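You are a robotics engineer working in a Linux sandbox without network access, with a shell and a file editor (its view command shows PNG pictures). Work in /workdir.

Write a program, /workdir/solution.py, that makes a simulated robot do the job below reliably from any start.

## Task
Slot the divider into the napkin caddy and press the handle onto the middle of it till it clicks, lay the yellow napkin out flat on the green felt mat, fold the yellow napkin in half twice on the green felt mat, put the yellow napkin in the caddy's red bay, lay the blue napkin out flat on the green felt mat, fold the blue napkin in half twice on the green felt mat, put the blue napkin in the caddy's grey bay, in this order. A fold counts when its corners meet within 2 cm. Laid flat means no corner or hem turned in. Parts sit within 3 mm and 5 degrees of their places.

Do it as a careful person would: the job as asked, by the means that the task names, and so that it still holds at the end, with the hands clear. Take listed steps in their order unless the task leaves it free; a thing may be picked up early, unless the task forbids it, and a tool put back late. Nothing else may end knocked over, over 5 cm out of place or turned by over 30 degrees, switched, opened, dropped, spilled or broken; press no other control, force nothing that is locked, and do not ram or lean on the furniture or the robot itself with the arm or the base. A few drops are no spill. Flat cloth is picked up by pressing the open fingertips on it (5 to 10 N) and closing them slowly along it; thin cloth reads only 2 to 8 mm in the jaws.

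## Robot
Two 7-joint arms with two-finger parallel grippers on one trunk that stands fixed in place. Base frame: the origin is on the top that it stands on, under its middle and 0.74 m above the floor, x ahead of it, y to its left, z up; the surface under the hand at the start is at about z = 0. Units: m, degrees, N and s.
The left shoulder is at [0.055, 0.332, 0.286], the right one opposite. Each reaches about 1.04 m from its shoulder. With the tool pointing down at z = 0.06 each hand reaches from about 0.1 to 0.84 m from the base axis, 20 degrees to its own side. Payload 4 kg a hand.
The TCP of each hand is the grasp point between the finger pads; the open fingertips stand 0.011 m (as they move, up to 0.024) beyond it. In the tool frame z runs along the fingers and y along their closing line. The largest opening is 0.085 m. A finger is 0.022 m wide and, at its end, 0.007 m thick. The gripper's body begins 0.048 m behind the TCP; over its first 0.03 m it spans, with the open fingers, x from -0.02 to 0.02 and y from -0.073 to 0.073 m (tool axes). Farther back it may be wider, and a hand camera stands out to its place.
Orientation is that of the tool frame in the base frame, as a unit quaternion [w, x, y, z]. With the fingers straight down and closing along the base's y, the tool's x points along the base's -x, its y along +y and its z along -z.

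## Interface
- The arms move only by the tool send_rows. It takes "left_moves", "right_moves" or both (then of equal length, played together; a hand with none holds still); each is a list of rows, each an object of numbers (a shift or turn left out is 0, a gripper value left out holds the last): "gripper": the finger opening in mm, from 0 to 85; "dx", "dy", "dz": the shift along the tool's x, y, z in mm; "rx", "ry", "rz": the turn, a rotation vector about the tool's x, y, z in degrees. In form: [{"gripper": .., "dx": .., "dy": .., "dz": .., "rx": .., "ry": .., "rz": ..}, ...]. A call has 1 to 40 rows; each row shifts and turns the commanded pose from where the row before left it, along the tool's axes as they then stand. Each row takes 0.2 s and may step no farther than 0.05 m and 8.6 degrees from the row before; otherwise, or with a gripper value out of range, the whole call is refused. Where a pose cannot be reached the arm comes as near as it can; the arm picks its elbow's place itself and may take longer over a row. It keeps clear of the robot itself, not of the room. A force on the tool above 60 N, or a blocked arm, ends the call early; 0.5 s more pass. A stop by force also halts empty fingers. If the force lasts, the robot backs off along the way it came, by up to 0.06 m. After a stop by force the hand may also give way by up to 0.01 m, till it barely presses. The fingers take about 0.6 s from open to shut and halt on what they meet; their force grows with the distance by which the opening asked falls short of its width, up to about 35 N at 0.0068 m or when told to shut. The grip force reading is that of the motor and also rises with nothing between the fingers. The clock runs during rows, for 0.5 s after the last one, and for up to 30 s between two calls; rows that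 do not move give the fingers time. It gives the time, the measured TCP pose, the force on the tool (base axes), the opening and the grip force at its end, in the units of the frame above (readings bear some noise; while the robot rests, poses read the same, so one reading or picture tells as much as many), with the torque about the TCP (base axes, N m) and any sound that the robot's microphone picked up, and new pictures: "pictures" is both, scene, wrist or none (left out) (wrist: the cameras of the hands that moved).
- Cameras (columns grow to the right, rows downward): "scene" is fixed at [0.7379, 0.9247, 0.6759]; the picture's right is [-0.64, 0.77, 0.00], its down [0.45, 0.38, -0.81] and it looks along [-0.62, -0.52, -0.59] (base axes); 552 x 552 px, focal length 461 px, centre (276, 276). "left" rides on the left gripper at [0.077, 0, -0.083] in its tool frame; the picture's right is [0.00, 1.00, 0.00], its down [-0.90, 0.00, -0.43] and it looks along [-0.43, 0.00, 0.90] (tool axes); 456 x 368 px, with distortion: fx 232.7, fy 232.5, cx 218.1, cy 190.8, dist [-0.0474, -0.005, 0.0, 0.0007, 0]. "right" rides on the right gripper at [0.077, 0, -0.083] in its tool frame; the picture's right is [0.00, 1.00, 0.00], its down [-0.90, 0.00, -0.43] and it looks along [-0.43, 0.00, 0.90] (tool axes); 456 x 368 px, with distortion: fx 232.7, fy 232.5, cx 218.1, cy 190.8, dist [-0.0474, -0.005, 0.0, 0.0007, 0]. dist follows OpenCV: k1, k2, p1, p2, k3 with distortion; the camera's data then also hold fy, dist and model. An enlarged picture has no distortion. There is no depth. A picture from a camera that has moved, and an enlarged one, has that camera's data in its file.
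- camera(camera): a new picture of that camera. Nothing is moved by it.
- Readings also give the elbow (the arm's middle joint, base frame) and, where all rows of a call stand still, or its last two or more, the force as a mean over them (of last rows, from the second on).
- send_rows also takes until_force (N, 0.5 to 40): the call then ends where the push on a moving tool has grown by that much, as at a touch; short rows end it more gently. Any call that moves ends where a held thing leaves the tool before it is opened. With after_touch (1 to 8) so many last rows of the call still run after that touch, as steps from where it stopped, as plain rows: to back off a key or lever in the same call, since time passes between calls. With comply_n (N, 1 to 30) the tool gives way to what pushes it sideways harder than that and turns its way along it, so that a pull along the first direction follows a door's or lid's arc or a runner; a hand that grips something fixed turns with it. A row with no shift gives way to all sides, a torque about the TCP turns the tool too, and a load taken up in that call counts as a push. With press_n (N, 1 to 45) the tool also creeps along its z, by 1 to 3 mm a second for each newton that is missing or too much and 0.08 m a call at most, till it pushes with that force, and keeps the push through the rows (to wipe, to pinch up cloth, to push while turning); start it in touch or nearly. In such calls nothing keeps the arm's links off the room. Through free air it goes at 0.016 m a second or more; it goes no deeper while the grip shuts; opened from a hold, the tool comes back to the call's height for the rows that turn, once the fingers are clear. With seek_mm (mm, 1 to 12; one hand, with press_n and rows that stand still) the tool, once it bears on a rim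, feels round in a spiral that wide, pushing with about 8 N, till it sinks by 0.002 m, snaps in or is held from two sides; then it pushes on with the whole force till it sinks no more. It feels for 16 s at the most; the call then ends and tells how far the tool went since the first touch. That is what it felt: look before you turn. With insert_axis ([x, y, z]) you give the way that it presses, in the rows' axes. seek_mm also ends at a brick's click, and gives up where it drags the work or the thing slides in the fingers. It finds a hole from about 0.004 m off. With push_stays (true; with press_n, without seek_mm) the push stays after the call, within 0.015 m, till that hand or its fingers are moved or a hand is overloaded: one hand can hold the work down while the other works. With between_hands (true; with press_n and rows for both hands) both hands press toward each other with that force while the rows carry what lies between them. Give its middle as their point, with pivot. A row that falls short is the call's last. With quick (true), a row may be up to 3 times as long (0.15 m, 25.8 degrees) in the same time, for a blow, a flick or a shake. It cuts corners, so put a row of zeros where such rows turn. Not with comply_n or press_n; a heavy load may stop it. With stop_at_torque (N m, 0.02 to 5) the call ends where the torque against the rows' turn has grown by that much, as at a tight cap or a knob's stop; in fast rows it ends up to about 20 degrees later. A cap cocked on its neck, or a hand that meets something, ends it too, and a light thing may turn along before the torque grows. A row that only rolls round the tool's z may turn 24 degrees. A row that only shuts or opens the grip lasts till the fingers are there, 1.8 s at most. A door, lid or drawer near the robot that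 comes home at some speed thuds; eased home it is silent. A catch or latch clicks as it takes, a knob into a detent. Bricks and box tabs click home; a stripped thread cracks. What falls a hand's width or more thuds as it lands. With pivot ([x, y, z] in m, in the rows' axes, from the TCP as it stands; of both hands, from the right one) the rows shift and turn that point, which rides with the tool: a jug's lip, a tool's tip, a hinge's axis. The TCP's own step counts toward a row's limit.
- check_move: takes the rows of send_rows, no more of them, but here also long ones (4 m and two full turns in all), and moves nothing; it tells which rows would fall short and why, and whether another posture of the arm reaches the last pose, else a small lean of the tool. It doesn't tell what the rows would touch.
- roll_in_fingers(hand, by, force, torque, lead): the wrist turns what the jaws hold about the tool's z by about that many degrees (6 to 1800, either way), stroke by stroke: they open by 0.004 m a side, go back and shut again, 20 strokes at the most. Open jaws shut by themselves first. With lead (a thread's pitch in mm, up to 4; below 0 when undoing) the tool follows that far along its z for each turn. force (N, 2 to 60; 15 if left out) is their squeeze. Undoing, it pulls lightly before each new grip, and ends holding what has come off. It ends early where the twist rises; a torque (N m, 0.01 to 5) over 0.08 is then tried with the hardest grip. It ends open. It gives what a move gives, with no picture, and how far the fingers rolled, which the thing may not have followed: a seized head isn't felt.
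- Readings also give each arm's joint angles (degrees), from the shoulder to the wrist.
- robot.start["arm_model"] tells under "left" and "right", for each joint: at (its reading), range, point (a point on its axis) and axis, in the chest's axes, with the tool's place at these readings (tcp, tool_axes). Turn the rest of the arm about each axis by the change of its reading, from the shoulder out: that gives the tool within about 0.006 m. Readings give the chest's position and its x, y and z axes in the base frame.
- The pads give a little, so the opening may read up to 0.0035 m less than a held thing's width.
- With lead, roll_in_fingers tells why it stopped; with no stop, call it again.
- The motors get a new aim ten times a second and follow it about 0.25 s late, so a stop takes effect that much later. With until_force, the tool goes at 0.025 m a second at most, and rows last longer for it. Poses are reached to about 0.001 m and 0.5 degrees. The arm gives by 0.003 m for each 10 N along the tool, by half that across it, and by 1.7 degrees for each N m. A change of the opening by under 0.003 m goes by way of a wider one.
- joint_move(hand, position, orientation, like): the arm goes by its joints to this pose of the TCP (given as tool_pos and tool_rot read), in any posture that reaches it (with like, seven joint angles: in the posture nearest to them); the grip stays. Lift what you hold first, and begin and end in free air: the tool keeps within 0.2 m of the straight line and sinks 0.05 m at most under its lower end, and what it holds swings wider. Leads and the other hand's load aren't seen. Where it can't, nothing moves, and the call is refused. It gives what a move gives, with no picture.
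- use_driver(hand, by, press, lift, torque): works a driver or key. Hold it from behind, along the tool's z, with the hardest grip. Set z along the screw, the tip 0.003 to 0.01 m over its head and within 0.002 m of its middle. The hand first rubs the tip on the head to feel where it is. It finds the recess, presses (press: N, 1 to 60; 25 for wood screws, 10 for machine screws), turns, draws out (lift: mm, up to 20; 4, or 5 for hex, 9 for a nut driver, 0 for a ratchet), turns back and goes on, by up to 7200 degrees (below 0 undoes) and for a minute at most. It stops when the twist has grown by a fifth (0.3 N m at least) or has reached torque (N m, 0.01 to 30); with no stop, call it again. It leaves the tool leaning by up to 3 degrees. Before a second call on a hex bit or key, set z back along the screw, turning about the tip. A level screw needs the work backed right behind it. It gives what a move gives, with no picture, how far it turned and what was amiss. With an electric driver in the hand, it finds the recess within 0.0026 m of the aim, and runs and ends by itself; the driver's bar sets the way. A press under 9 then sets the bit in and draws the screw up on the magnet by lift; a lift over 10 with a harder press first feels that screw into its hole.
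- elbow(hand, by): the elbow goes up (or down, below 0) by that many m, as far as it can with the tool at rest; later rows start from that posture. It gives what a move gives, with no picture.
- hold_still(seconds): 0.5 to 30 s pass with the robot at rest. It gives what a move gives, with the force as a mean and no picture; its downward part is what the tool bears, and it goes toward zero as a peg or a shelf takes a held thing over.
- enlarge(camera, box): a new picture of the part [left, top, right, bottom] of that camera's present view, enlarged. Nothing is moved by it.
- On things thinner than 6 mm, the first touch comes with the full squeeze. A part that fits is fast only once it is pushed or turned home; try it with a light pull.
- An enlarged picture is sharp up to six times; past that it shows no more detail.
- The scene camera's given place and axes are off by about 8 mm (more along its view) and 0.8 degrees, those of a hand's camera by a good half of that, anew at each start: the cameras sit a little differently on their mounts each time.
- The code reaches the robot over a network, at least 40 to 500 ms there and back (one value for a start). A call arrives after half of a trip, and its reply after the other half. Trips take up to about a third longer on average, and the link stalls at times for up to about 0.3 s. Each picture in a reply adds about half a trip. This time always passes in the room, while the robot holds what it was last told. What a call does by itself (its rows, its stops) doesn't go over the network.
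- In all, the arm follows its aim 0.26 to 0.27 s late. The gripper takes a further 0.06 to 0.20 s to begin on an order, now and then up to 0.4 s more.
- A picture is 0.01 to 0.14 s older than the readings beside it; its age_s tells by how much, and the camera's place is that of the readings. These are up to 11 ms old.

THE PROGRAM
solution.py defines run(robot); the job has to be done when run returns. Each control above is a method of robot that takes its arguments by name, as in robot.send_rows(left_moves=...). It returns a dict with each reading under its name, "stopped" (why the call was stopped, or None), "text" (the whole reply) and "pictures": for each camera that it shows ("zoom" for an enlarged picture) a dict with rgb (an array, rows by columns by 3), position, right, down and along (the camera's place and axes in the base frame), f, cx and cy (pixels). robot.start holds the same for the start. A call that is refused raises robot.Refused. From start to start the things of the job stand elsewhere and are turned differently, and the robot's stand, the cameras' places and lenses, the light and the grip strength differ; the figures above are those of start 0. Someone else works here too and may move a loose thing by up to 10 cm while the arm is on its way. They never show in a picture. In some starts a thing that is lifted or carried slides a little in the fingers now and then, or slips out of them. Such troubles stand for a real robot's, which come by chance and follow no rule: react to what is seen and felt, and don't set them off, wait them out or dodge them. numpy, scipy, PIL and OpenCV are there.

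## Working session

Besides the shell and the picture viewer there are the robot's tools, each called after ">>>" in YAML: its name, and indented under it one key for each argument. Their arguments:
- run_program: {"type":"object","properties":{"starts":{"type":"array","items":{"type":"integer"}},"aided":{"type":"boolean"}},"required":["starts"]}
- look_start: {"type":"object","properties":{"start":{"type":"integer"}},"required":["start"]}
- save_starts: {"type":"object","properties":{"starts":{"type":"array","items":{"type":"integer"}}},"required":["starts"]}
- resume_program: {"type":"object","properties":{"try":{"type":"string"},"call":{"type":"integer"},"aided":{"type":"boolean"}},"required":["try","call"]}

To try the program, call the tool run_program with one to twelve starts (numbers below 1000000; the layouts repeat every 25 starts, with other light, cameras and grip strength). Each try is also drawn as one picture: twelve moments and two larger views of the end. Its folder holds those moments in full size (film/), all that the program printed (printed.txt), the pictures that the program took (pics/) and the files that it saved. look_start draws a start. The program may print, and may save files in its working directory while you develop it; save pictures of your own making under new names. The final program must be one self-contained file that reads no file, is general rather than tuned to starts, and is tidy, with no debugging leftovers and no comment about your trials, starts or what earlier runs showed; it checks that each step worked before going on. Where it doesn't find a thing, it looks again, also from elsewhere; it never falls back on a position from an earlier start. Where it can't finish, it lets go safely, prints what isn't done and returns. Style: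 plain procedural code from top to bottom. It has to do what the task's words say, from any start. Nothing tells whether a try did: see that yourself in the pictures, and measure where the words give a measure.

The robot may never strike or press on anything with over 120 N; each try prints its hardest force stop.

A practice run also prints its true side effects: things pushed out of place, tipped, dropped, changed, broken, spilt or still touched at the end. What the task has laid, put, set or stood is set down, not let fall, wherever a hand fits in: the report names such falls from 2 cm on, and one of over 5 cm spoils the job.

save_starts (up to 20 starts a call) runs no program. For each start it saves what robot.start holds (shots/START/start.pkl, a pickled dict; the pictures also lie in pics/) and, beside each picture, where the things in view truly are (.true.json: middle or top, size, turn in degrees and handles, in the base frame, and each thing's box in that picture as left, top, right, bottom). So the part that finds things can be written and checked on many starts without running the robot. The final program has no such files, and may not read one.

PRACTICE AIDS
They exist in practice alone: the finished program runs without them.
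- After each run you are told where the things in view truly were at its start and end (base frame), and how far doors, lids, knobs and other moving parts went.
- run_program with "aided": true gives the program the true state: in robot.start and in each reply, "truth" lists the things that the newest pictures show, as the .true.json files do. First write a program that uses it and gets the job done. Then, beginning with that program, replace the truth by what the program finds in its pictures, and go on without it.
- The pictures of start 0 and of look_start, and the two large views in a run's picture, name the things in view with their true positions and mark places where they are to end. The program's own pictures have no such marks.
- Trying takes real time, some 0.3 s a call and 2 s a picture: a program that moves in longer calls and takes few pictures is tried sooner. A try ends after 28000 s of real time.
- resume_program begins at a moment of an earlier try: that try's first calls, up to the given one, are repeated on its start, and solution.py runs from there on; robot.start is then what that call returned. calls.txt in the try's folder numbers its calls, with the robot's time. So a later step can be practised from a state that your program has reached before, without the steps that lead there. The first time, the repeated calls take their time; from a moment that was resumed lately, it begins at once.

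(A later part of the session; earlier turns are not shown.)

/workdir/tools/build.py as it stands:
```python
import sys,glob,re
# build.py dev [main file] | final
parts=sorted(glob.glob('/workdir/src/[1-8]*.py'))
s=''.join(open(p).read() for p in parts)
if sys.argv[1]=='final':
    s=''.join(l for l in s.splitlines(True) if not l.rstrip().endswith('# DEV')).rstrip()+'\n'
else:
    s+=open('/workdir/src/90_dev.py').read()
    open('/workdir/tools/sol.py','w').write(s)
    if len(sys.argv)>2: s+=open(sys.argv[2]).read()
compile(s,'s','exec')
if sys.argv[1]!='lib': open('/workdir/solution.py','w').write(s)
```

```bash
cd /workdir && cat src/70_fold.py
```

```text
# ---------------------------------------------------------------- folding

# How a napkin that hangs by its middle line is laid down: the fingertips' way from where its hems end up, and their height.
FOLDING_ARC = [(-0.06, 0.125), (0, 0.107), (0.05, 0.082), (0.09, 0.045), (0.116, 0.014), (0.14, 0.014), (0.14, 0.07)]
# How a folded napkin is drawn into its bay and left: the fingertips' way from the bay's middle, their height, and the fingers' pitch.
STOWING_ARC = [(-0.125, 0.2, 0), (-0.125, 0.13, 0), (-0.05, 0.1, 10), (0.003, 0.06, 18), (0.039, 0.018, 18), (0.043, 0.05, 12), (0.043, 0.12, 0)]
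# How far a folded napkin has to jut out over the table's edge for a finger to get under it, and how far that finger keeps from the edge.
OVERHANG, CLAMP_GAP = 0.027, 0.004


def planned(*request):
    cost, ways = fit_ways(*request)
    dev_log("plan", sys._getframe(1).f_code.co_name, cost, *[np.round(np.array(w)[[0, 3, -3], 3:]).astype(int).tolist() for w in (ways or {}).values()])  # DEV
    if cost > 100:
        raise Setback("the napkin or its place is out of reach")
    return ways


def rectangle_of(napkin, course):
    """The middle, heading and half sizes (along and across that heading) of the rectangle that fits the outline."""
    line = napkin["outline"][::2]
    middle, _, angle = cv2.minAreaRect((line * 1000).astype(np.float32))
    middle, course = np.array(middle) / 1000, course + wrap(angle - course, 90)

    def misses(x):
        return (np.abs((line - x[:2]) @ turn("z", 500 * x[2])[:2, :2]) - x[3:]).max(1)

    half = np.abs((line - middle) @ turn("z", course)[:2, :2]).max(0)
    x = least_squares(misses, np.r_[middle, course / 500, half], loss="soft_l1", f_scale=0.002).x
    return x[:2], 500 * x[2], x[3:]


def lies_folded(napkin, folds):
    """Whether the outline is that of a napkin that is folded so many times, edge on edge."""
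    middle, course, half = rectangle_of(napkin, 90)
    corners = middle + (half * [[1, 1], [-1, 1], [-1, -1], [1, -1]]) @ turn("z", course)[:2, :2].T
    gap = np.linalg.norm(np.linspace(corners, np.roll(corners, -1, 0), 12).reshape(-1, 1, 2) - napkin["outline"], axis=2).min(1).max()
    dev_log("NOTE", "rect", folds, *(2000 * half).round().astype(int), "g%d" % (1000 * gap))  # DEV
    return gap < 0.018 and np.abs(half - (SIDE / 2 / folds, SIDE / 4)).max() < 0.007


def first_fold(square):
    """Lift the flat napkin by its middle line and lay it down doubled, so that one end juts out over the table's edge."""
    middle, line = square.mean(0), 90 + wrap(heading(square[1] - square[0]), 90)
    hem = np.array([STATE["front"] + OVERHANG - 0.005 - SIDE / 2, STATE["mat"][0][1] - 0.025])
    places = [(middle, z, line, 0) for z in (MAT_TOP, 0.07, 0.15)] + [((middle + hem) / 2 + (0, 0.025), 0.155, 45, 12)]
    places += [(hem - (0, ahead), z, 0, np.interp(ahead, (0, 0.1), (25, 0))) for ahead, z in FOLDING_ARC]
    wanted = {hand: [stance(xy + sign * (SIDE / 2 - inset - 0.002 * (i > 0)) * toward(yaw), z, yaw, (0, lean * (sign < 0)))
                     for i, (xy, z, yaw, lean) in enumerate(places)] for hand, sign, inset in (("left", 1, DEV.get("inset", 0.038)), ("right", -1, 0.017))}
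    ways = planned(wanted, [(0, 15, 0), (5, 15, 10)] + [(10, 20, 20)] * 5 + [(8, 20, 15), (5, 20, 10), (8, 20, 10), (8, 20, 15)])
    pinch(ways, 50)
    move(stages(ways, 1, 5), step=0.02, settle=4)
    check_hold(HANDS)
    move(stages(ways, 5, -2), step=0.015)
    check_hold(HANDS)
    let_go(stages(ways, -2))
    return hem - (0, 0.066)


def by_lower_tip(xy, z, pitch, mm):
    """The stance of a hand that is pitched toward -x and open by so many mm, with its lower fingertip at a given place."""
    lower = stance(xy, z, 90, (-pitch, 0))
    return drawn_back(lower - np.r_[pose_of(lower)[1][:, 1], 0, 0, 0] * mm / 2000, -0.013 * (mm / 85) ** 2)


def lift_from_edge(y, lift, flips=(0, 180)):
    """Reach under the part that juts out, so as to take all its layers as they lie, and lift it through these places (x, z, pitch)."""
    wanted = [by_lower_tip((STATE["front"] + x, y), z, pitch, mm) for x, z, pitch, mm in (
        (0.055, 0.05, 40, 80), (0.05, -0.04, 45, 80), (CLAMP_GAP, -0.04, 50, 80), (CLAMP_GAP, 0.005, 50, 80), (CLAMP_GAP, 0.007, 45, 0))]
    wanted += [by_lower_tip((x, y), z, pitch, 0) for x, z, pitch in lift]
    ways = planned({"left": wanted}, [(0, 0, 0)] * 5 + [(0, 5, 5)] * len(lift), flips)
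    travel({"left": ways["left"][0], "right": REST["right"]}, grip=80, settle=0)
    move(stages(ways, 1, 4), step=0.012)
    move(stages(ways, 4, 5), step=0.005, grip=(80, 0), settle=3)
    dev_log("NOTE", "W", opening("left")); dev_snap("shut", [STATE["front"], y, 0], 0.09)  # DEV
    check_hold(ways)
    move(stages(ways, 5), step=0.018, settle=4)
    check_hold(ways)


def front_end(colour, expected):
    """The middle of the napkin's end that lies toward the table's edge, as the scene camera sees it past the hand."""
    napkin = napkin_in(close_up("scene", square_round(expected - (0.03, 0), 0.11, 0)), colour, expected, 0.15, MAT_TOP + 0.003,
                       square_round(expected - (0.03, 0), 0.095, 0))
    dev_napkin("half", napkin, colour, tips=[]); dev_truth(colour + " napkin", "HALF")  # DEV
    if napkin is not None:
        line = napkin["outline"]
        x = np.percentile(line[np.abs(line[:, 1] - expected[1]) < 0.05, 0], 80)
        sides = line[np.abs(line[:, 0] - x + 0.025) < 0.01, 1]
        seen = np.array([x, (sides.max(initial=-1) + sides.min(initial=1)) / 2])
        dev_log("NOTE", "end", *(1000 * (seen - expected)).astype(int), int(1000 * np.ptp(sides)))  # DEV
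        if np.linalg.norm(seen - expected) < 0.035:
            return seen
    return expected


def second_fold(colour, napkin):
    """Lift the doubled napkin by the end that juts out, lay its other half on the mat, and bring the held end back over it."""
    def ways_along(arc, slacks):
        return planned({"left": [by_lower_tip(end - (back, 0), *rest) for back, *rest in arc]}, slacks, [180 * (present("left")[3] < 0)])

    middle, _, half = rectangle_of(napkin, 0)
    end, front = np.array([STATE["mat"][0][0] + 0.172, middle[1]]), STATE["front"]
    depth = middle[0] - half[0] + SIDE + 0.003 - front - CLAMP_GAP
    hang = SIDE - depth
    dev_log("NOTE", "depth", int(1000 * depth))  # DEV
    lift_from_edge(middle[1], [(front + 0.02, 0.06, 45), (end[0] + 0.04, 0.16, 20), (end[0] + 0.036, hang + 0.012, 0)])
    dev_snap("strip", present("left")[:3] - 0.12 * UP, 0.16)  # DEV
    arc = [(-0.036, hang, 0, 0), (0.024, hang - 0.012, 5, 0), (0.074, hang - 0.03, 12, 0), (0.164, hang - 0.118, 25, 0)]
    move(ways_along(arc, [(0, 5, 5)] * 4), step=0.015)
    end = front_end(colour, end) - (0.003, 0)
    arc = [(0.145, 0.1, 25, 0), (0.085, 0.085, 30, 0), (depth + 0.012, 0.04, 40, 0), (depth, 0.016, 45, 0),
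           (depth, 0.016, 45, 24), (-0.02, 0.015, 45, 24), (-0.03, 0.06, 45, 24)]
    ways = ways_along(arc, [(0, 5, 5)] * 3 + [(0, 0, 0)] * 4)
    move(stages(ways, 0, 4), step=0.015)
    check_hold(ways)
    move(stages(ways, 4, 5), step=0.005, grip=(0, 24))
    move(stages(ways, 5), step=0.015, settle=0)
    return end - (0.066, 0)


# ---------------------------------------------------------------- stowing

def push_to_edge(colour, napkin):
    """Push the folded napkin by its fold till its open end juts out over the table's edge. Gives the middle of that end."""
    middle, course, half = rectangle_of(napkin, 0)
    goal = np.array([STATE["front"] + OVERHANG + 0.005, middle[1]])
    start, end = middle - (half[0] + 0.01) * toward(course), goal - (2 * half[0], 0)
    stops = ((start, MAT_TOP, course), (start, 0.06, course), (end, MAT_TOP, 0))
    way = planned({"left": [stance(xy, z, yaw, -20 * toward(yaw)) for xy, z, yaw in stops]}, [(0, 5, 0)] * 3)["left"]
    touch_down({"left": way}, 70, 4)
    move({"left": [present("left", way[0][3]) + way[2] - way[0]]}, step=0.007, press_n=4)
    for _ in range(3):
        dev_log("NOTE", "ov", *dev_overhang(colour))  # DEV
        short = (goal - front_end(colour, goal - (0.01, 0)))[0]
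        if short < 0.004:
            break
        shift(["left"], (short, 0, 0), step=0.005, press_n=4)
    dev_snap("pushed", np.r_[STATE["front"] - 0.03, middle[1], 0.0], 0.1)  # DEV
    move({"left": [present("left") + np.r_[-back, 0, up, 0, 0, 0] for back, up in ((0.005, 0.003), (0.03, 0.006), (0.03, 0.06))]}, step=0.015)
    dev_log("NOTE", "PU", dev_pairs(colour)[-1], "ov", *dev_overhang(colour))  # DEV
    return front_end(colour, goal)


def bay_of(colour):
    """The middle of a napkin's bay, and the way along the divider that leads away from the robot."""
    middle, axes = STATE["caddy"]
    return middle[:2] + (1 if colour == "yellow" else -1) * BAY_MIDDLE * axes[:2, 0], np.sign(axes[1, 1]) * axes[:2, 1]


def plan_stowing(colour, flips):
    bay, out = bay_of(colour)
    return planned({"left": [stance(bay + s * out, z, heading(out) + 90, -pitch * out) for s, z, pitch in STOWING_ARC]},
                   [(5, 10, 16)] * 3 + [(0, 6, 10)] * 4, flips)


def stow(colour, napkin):
    """Lift the folded napkin by its open end, draw it in over the caddy's rim and lay it on the bay's floor, the same side up."""
    above = plan_stowing(colour, (0, 180))["left"][0]
    flips = [180 * (abs(wrap(above[3])) < 90)]
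    lift = [(STATE["front"] - back, z, pitch) for back, z, pitch in ((0.015, 0.05, 40), (0.06, 0.1, 15), (0.09, 0.13, 0), (0.1, 0.19, 0))]
    lift_from_edge(push_to_edge(colour, napkin)[1], lift, flips)
    travel({"left": above}, step=0.025, settle=4)
    dev_snap("hang", present("left")[:3] - 0.07 * UP, 0.13); dev_log("NOTE", "H", dev_pairs(colour)[-1], opening("left")); dev_mark("hang")  # DEV
    check_hold(["left"])
    refind_caddy([close_up("scene", corners_of(STATE["caddy"], CADDY_HALF + 0.03)), snapshot("left")])
    ways = plan_stowing(colour, flips)
    move(stages(ways, 0, -2), step=0.015)
    dev_snap("laid", np.r_[bay_of(colour)[0], 0.02], 0.12); dev_log("NOTE", "L", dev_pairs(colour)[-1])  # DEV
    check_hold(ways)
    let_go(stages(ways, -2))


def look_into_bay(colour):
    """What lies of the napkin on its bay's floor, or None."""
    bay = bay_of(colour)[0]
    floor = corners_of((np.r_[bay, FLOOR], STATE["caddy"][1]), np.array([BAY_HALF - 0.002, BAY_HALF - 0.002, 0]))
    look_down("left", bay, 0.32)
    return napkin_in(close_up("left", square_round(bay, 0.1, FLOOR)), colour, bay, 0.2, FLOOR + 0.004, floor)


def fetch_back(napkin):
    """Take a napkin that lies untidily in its bay out again. Gives its middle and the way it trails."""
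    cost, act = min((plan_trail("left", {"grasp": napkin["middle"], "inward": toward(yaw)}) for yaw in (0, -90, 180)), key=lambda plan: plan[0])
    if cost > 100:
        raise Setback("the napkin in the bay is out of reach")
    return act()
```

```bash
cd /workdir && cat src/80_run.py src/90_dev.py exp/r2.py exp/common.py tools/b.sh
```

```text
# ---------------------------------------------------------------- the job

def clear_hands():
    """Set down over the table what the hands hold, let go of it, lift them, and untwist an arm that has strayed from its posture."""
    holding = [hand for hand in HANDS if STATE["grip"][hand] == 0 and opening(hand) > 0.0005]
    back = max([0] + [present(hand)[0] - STATE["mat"][0][0] - 0.1 for hand in holding if present(hand)[2] > 0.05])
    if back > 0 and STATE["fitted"] == 2:
        play({hand: track_through([present(hand), present(hand) - [back, 0, 0, 0, 0, 0]]) for hand in HANDS}, step=0.02)
    if holding:
        play({hand: track_through([present(hand), at_height(present(hand), min(0.015, present(hand)[2]))]) for hand in holding},
             step=0.005, until_force=6)
    for hand in HANDS:
        if STATE["grip"][hand] == 0:
            set_grip([hand], min(85, 1000 * opening(hand) + 25))
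    play({hand: track_through([present(hand), at_height(present(hand), max(0.16, present(hand)[2]))]) for hand in HANDS}, step=0.02)
    for hand, sign in zip(HANDS, (-1, 1)):
        angles, (pos, rot) = STATE["reply"][hand + "_joint angles"], pose_of(REST[hand])
        if angles[1] < -5 or abs(angles[2]) > 75:
            like = np.insert(joints_at(hand, (pos, rot)), 2, 0) * [sign, 1, sign, 1, sign, 1, sign]
            STATE["reply"] = STATE["robot"].joint_move(hand=hand, position=pos.tolist(), like=like.tolist(),
                                                       orientation=np.roll(Rotation.from_matrix(rot).as_quat(), 1).tolist())
            STATE["aim"][hand] = measured(hand)


def attempt(step, *arguments):
    """What a step gives, or None if it meets a setback; then the hands let go."""
    try:
        return step(*arguments)
    except (Setback, STATE["robot"].Refused) as setback:
        dev_error()  # DEV
        print("Setback:", setback)
    for _ in range(3):
        try:
            clear_hands()
            break
        except (Setback, STATE["robot"].Refused) as setback:
            dev_error()  # DEV
            print("Setback while letting go:", setback)
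    return None


def succeeds(step, *arguments):
    """Try a step a few times, each time from a new look."""
    return any(attempt(lambda: step(*arguments) or True) for _ in range(5))


def advance(colour, memory):
    """Look at a napkin and do what comes next for it. Gives True once it lies folded in its bay."""
    DEV["colour"] = colour  # DEV
    if memory["stage"] == 3:
        napkin = look_into_bay(colour)
        dev_bay(colour, napkin)  # DEV
        if napkin is not None and lies_folded(napkin, 2):
            return True
        memory["near"], memory["trailed"] = (None, None) if napkin is None else fetch_back(napkin)
        memory.update(stage=2, slides=0)
    near, memory["near"] = memory["near"], None
    napkin = look_at_napkin(colour, near)
    memory["near"] = napkin["middle"]
    dev_look(colour, napkin, memory)  # DEV
    if memory["stage"] >= 2 and lies_folded(napkin, 2):
        memory["stage"] = 3
        stow(colour, napkin)
    elif memory["stage"] >= 1 and lies_folded(napkin, 1):
        memory["stage"] = 2
        memory["near"] = second_fold(colour, napkin)
    else:
        memory["stage"] = 0
        square = flatten_once(napkin, memory)
        if square is not None:
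            memory["stage"] = 1
            memory["near"] = first_fold(square)
    return False


def fold_and_stow(colour):
    memory = {"stage": 0, "near": None, "trailed": None, "tried": [], "slides": 0}
    memory = STATE.setdefault("memory " + colour, memory)  # DEV
    return any(attempt(advance, colour, memory) for _ in range(60))


def run(robot):
    begin(robot)
    steps = [("find the mat and the caddy", succeeds, survey), ("slot in the divider", succeeds, slot_divider),
             ("press on the handle", succeeds, press_handle)]
    steps += [(f"lay out, fold and stow the {colour} napkin", fold_and_stow, colour) for colour in NAPKINS]
    for i, (_, do, what) in enumerate(steps):
        if not do(what):
            print("Not done:", "; ".join(name for name, _, _ in steps[i:]))
            break
        dev_mark("step%d" % i)  # DEV
    else:
        print("The caddy is assembled and both napkins lie folded in their bays.")
    attempt(travel, REST)


# ---------------------------------------------------------------- DEV
import pickle, os, time, traceback, sys
np.set_printoptions(precision=4, suppress=True, linewidth=220)
DEV = {"n": 0, "calls": 0, "truth": {}, "t0": time.time()}
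def dev_log(*a):
    if DEV.get("offline"):
        if DEV["offline"] > 1: print(*a)
        return
    with open("log.txt", "a") as f: print("[%d %.0fs]" % (DEV["calls"], STATE["reply"]["t"]), *[round(float(x), 4) if isinstance(x, (float, np.floating)) else x for x in a], file=f)
def dev_view(view):
    DEV["n"] += 1
    view["id"] = "%03d_%s_%s" % (DEV["calls"], view["camera"], sys._getframe(2).f_code.co_name)
    view["truth"] = dict(DEV["truth"]); view["mat"] = STATE.get("mat"); view["caddy"] = STATE.get("caddy")
    os.makedirs("v", exist_ok=True)
    pickle.dump(view, open("v/%s.pkl" % view["id"], "wb"))
def dev_img(name, rgb):
    if DEV.get("offline"): DEV["img"] = rgb; return
    os.makedirs("d", exist_ok=True)
    cv2.imwrite("d/%03d_%s.png" % (DEV["calls"], name), np.clip(rgb, 0, 255).astype(np.uint8)[:, :, ::-1])
def dev_snap(name, p, half=0.2, camera="scene"):
    p = np.r_[p, 0][:3]
    v = close_up(camera, [p + half * np.array(d) for d in np.r_[np.eye(3), -np.eye(3)]])
    im = v["rgb"].copy()
    for n, t in DEV["truth"].items():
        if n.endswith("napkin"):
            for i, u in enumerate(project(v, t["own_corners"]).astype(int)):
                cv2.circle(im, tuple(map(int, u)), 3, (255, 0, 0), 1); cv2.putText(im, str(i), (int(u[0]) + 4, int(u[1]) - 4), 0, 0.45, (255, 0, 0))
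    dev_img(name, im)
def dev_truth(name, tag=""):
    t = DEV["truth"].get(name)
    if t:
        dev_log("TRUTH", tag, name, *[t[k] for k in ("own_corners", "lies_open", "top_z", "centre", "yaw", "tilt") if k in t])
    return t
def dev_mark(tag):
    dev_log("MARK", tag, "real", round(time.time() - DEV["t0"]))
    pickle.dump({k: v for k, v in STATE.items() if k != "robot"}, open("state_%03d.pkl" % DEV["calls"], "wb"))
class DevRobot:
    def __init__(self, robot):
        self.r = robot; self.start = robot.start; self.Refused = robot.Refused
        DEV["truth"].update({t["name"]: t for t in robot.start.get("truth", [])})
    def __getattr__(self, name):
        def call(**kw):
            r = getattr(self.r, name)(**kw); DEV["calls"] += 1
            DEV["truth"].update({t["name"]: t for t in r.get("truth", [])})
            if "t" in r:
                hs = [h for h in HANDS if h + "_moves" in kw or kw.get("hand") == h]
                st = [f.name for f in traceback.extract_stack()[:-1] if f.filename.endswith("solution.py") and f.name not in ("send", "play", "run")]
                extra = {k: r[k] for k in r if not k.startswith(("left_", "right_", "chest", "stopped")) and "allow" not in k and k not in ("text", "t", "truth", "pictures")}
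                with open("calls.log", "a") as f:
                    print(DEV["calls"], r["t"], ">".join(st[-3:]), [len(v) for k, v in kw.items() if k.endswith("moves")][:1], {k: v for k, v in kw.items() if not k.endswith("moves")} or "",
                          *["%s %s w%.1f F%s j%d/%d" % (h[0].upper(), ",".join("%.1f" % (1000 * x) for x in r[h + "_tool_pos"]), ",".join("%.1f" % x for x in r[h + "_contact_force"]) and 1000 * r[h + "_grip_width"], ",".join("%.1f" % x for x in r[h + "_contact_force"]), r[h + "_joint angles"][1], r[h + "_joint angles"][2]) for h in hs], (r["stopped"] or "")[:110], extra or "", file=f)
            return r
        return call
def dev_resume(robot):
    """Restore the state that was saved at the moment this run resumes from."""
    import glob
    if robot.start.get("t", 1) == 0: return False
    for f in sorted(glob.glob("/workdir/runs/*/state_*.pkl"), reverse=True):
        s = pickle.load(open(f, "rb"))
        if -0.3 < robot.start["t"] - s["reply"]["t"] < 6 and all(np.allclose(s["reply"][h + "_joint angles"], robot.start[h + "_joint angles"], atol=0.8) for h in HANDS):
            STATE.update(s); STATE.setdefault("front", s["mat"][0][0] + 0.223); STATE.update(robot=robot, reply=robot.start); DEV["calls"] = int(f[-7:-4]); dev_log("RESUMED", f); return True
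    raise SystemExit("no state %s" % {k: v for k, v in robot.start.items() if k == "t" or "joint" in k})
def dev_napkin(name, nap, colour, picks=(), tips=None, truth=None):
    im = np.clip(nap["rgb"] * 1.4, 0, 255).astype(np.uint8).copy()
    px = lambda p: tuple(int(v) for v in cell_of(nap, np.asarray(p)[:2]))
    for p in nap["outline"][::4]: im[px(p)[::-1]] = (255, 255, 255)
    for t in tips if tips is not None else tips_of(nap):
        cv2.circle(im, px(t["at"]), 2, (0, 255, 255), 1)
        cv2.putText(im, "%d" % (100 * t["score"] if "score" in t else t["angle"]), px(t["at"] - 0.018 * t["inward"] + [-0.008, 0.004]), 0, 0.38, (0, 255, 255))
    t = (truth or DEV["truth"]).get(colour + " napkin")
    for i, c in enumerate(t["own_corners"] if t else []):
        cv2.circle(im, px(c), 4, (255, 0, 0), 1); cv2.putText(im, str(i), px(np.array(c) + [0.005, -0.003, 0]), 0, 0.45, (255, 0, 0))
    for p in picks: cv2.drawMarker(im, px(p), (255, 0, 255), cv2.MARKER_TILTED_CROSS, 8, 2)
    c = np.clip(cell_of(nap, (nap["outline"].min(0) + nap["outline"].max(0)) / 2), 200, max(200, len(im) - 200))
    dev_img(name, im[c[1] - 200:c[1] + 200, c[0] - 200:c[0] + 200])
def dev_tips(tag, hands=HANDS, half=0.05):
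    for h in hands:
        p, r = measured(h); dev_snap(tag + h[0], p + 0.024 * r[:, 2] + 0.015 * r[:, 0], half, h)
def dev_fit(name, views, pose, share):
    dev_log("fit", name, pose[0], round(heading(pose[1][:, 0]), 2), "tilt", round(np.degrees(pose[1][2, 0]), 2), round(share, 2))
    for j, v in enumerate(views):
        im = np.clip(v["rgb"] * 1.3, 0, 255).astype(np.uint8)
        for (i, w, line, sights, count), miss in zip(*DEV["seen"]):
            if w is v:
                a, b = project(v, pose[0] + line @ pose[1].T)
                for u in (a, b): cv2.circle(im, tuple(int(round(x)) for x in u), 2, (0, 128, 255), 1)
                for u, m in zip(project(v, v["pos"] + sights @ v["axes"]), miss):
                    cv2.circle(im, tuple(int(round(x)) for x in u), 1, (0, 255, 0) if abs(m) < 1.2 else (255, 0, 255), -1)
        dev_img("fit%s%d" % (name, j), im)
def dev_error():
    e = sys.exc_info()
    dev_log("ERROR", repr(e[1]), " > ".join("%s:%d" % (f.name, f.lineno) for f in traceback.extract_tb(e[2])[-5:]))
def dev_pairs(colour):
    if colour + " napkin" not in DEV["truth"]: return [0] * 6
    c = np.array(dev_truth(colour + " napkin")["own_corners"]); return sorted(int(1000 * np.linalg.norm(c[i] - c[j])) for i in range(4) for j in range(i))
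def dev_look(colour, napkin, memory):
    p = dev_pairs(colour); dev_mark("look")
    if memory["stage"]:
        dev_log("NOTE", "F%d@%d" % (memory["stage"], DEV["calls"]), *(p[:2] if memory["stage"] == 1 else p[-1:])); dev_napkin("fold%d" % memory["stage"], napkin, colour, tips=[])
    if STATE["reply"]["t"] > DEV.get("until", 1e9) + 100 * bool(memory["stage"]): raise TimeoutError
def dev_bay(colour, napkin):
    if napkin is not None: dev_napkin("bay", napkin, colour, tips=[])
    dev_log("NOTE", "BAY", dev_pairs(colour)[-1]); dev_mark("look")
job = run
def dev_overhang(colour):
    if colour + " napkin" not in DEV["truth"]: return []
    snapshot("scene"); return (1000 * (np.array(DEV["truth"][colour + " napkin"]["own_corners"])[:, 0] - STATE["front"])).astype(int)
seen_folded=lies_folded
def lies_folded(napkin,folds):
    seen_folded(napkin,folds);c=np.array(DEV['truth'][DEV['colour']+' napkin']['own_corners']);p=sorted(np.linalg.norm(c[i]-c[j]) for i in range(4) for j in range(i))
    return p[-1]<0.035 if folds==2 else p[1]<0.028 and p[2]>0.22 and napkin['outline'][:,0].max()>STATE['front']+0.01
def run(robot):
    robot=DevRobot(robot);DEV['until']=440;begin(robot)
    try:
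        DEV['inset']=(0.038,0.017)[int(os.getcwd()[-1])%2];dev_log('NOTE','inset',DEV['inset'])
        succeeds(survey);t=DEV['truth']['caddy handle'];c=t['centre'];g=bay_of('blue')[0]
        try:
            w=fit_ways({'left':[stance(c,z,t['yaw']) for z in (0.12,0.01,0.12)]+[stance(g,z,t['yaw']) for z in (0.12,0.052,0.13)]},[(0,10,0)]*6)[1]
            travel({'left':w['left'][0]},grip=45,settle=0);move(stages(w,1,2),step=0.025);set_grip(['left'],0);move(stages(w,2,5));let_go(stages(w,5),45)
        except Exception: dev_error();clear_hands()
        STATE['fitted']=2;note_caddy(STATE['caddy'])
        for colour in NAPKINS: fold_and_stow(colour);DEV['until']-=150*(STATE['reply']['t']>300)
    except Exception: dev_error()
def top(tag,near=None,side=True):
    colour=DEV['colour']
    nap=look_at_napkin(colour,STATE['mat'][0][:2] if near is None else near);dev_napkin(tag,nap,colour,tips=[])
    if side: dev_snap('side',np.r_[nap['middle'],0.0],0.05+0.3*np.ptp(nap['outline'],axis=0).max())
    c=np.array(dev_truth(colour+' napkin',tag)['own_corners']);dev_log('PAIRS',sorted(int(1000*np.linalg.norm(c[i]-c[j])) for i in range(4) for j in range(i)),*rectangle_of(nap,0));dev_mark(tag)
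    return nap
def which():
    snapshot('scene');DEV['colour']=min(NAPKINS,key=lambda c:np.linalg.norm(DEV['truth'].get(c+' napkin',{'centre':[9,9,9]})['centre']-STATE['mat'][0]))
def dump_yellow():
    snapshot('scene');c=DEV['truth']['yellow napkin']['centre'];to=STATE['caddy'][0][:2]+(0.03,0.06)
    ways=fit_ways({'left':[stance(c,z,0) for z in (0.003,0.1,0.32)]+[stance((0.36,0.5),0.34,0),stance(to,0.34,0),stance(to,0.14,0)]},[(40,20,0)]+[(40,20,20)]*5)[1]
    pinch(ways,70,8);move(stages(ways,1));set_grip(['left'],85)
cd /workdir; (echo "import glob; VAR=max(int(f.split('/')[-1][:3]) for f in glob.glob('/workdir/runs/*') if glob.glob(f+'/film.png'))-$(ls runs | tail -n 1 | cut -c1-3 | sed 's/^0*//')"; cat exp/common.py exp/$1.py) > /tmp/main.py; python3 tools/build.py dev /tmp/main.py; rm -f view/a.png; date +%T
```

```bash
cd /workdir && sed -i 's/np.array(w)\[\[0, 3, -3\], 3:\]/np.array(w)[[0, -1], 3:]/' src/70_fold.py && python3 tools/build.py lib; timeout 500 python3 /tmp/m.py 0 1 3 5 9 2>&1 | tail -60; cat /tmp/m.py
```

```text
 0 first_ 3 | lift_f 1 | ways_a 0 | ways_a 0 | plan_s 3 | push_t 0 | lift_f 0 | plan_s 3 | plan_s 0 | push_t 0 | lift_f 0 | plan_s 0 | 
 1 first_ 3 | lift_f 1 | ways_a 0 | ways_a 0 | plan_s 3 | push_t 0 | lift_f 0 | plan_s 3 | plan_s 1 | push_t 0 | lift_f 0 | plan_s 1 | 
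 3 first_ 2 | lift_f 1 | ways_a 0 | ways_a 0 | plan_s 0 | push_t 0 | lift_f 0 | plan_s 0 | plan_s 1 | push_t 0 | lift_f 0 | plan_s 1 | 
 5 first_ 7 | lift_f 0 | ways_a 1 | ways_a 0 | plan_s 0 | push_t 0 | lift_f 2 | plan_s 0 | plan_s 1 | push_t 0 | lift_f 2 | plan_s 1 | 
 9 first_ 7 | lift_f 0 | ways_a 1 | ways_a 0 | plan_s 0 | push_t 0 | lift_f 2 | plan_s 0 | plan_s 1 | push_t 0 | lift_f 2 | plan_s 1 | import sys;sys.path.insert(0,'/workdir/tools')
from mock import *
DEV['offline']=1;DEV['colour']='x';sol.refind_caddy=lambda v:None
sol.dev_log=lambda *a: print(a[1][:6],"%.0f"%a[2],end=' | ') if a[0]=='plan' else None
for n in map(int,sys.argv[1:]):
    mock(n);STATE['fitted']=2;note_caddy(STATE['caddy']);print('\n',n,end=' ')
    try:
        c=first_fold(flat_middle()+0.136*np.array([[1,1],[-1,1],[-1,-1],[1,-1]]));look_down('left',c,0.46,0)
        sol.front_end=lambda c,e:e;sol.rectangle_of=lambda n,k:(n,0,(0.137,0.066));c=second_fold('x',c);look_down('left',c,0.46,0)
        for col in NAPKINS:
            sol.rectangle_of=lambda n,k:(n,0,(0.069,0.066));stow(col,c);travel(REST)
    except Exception: print(err())
```

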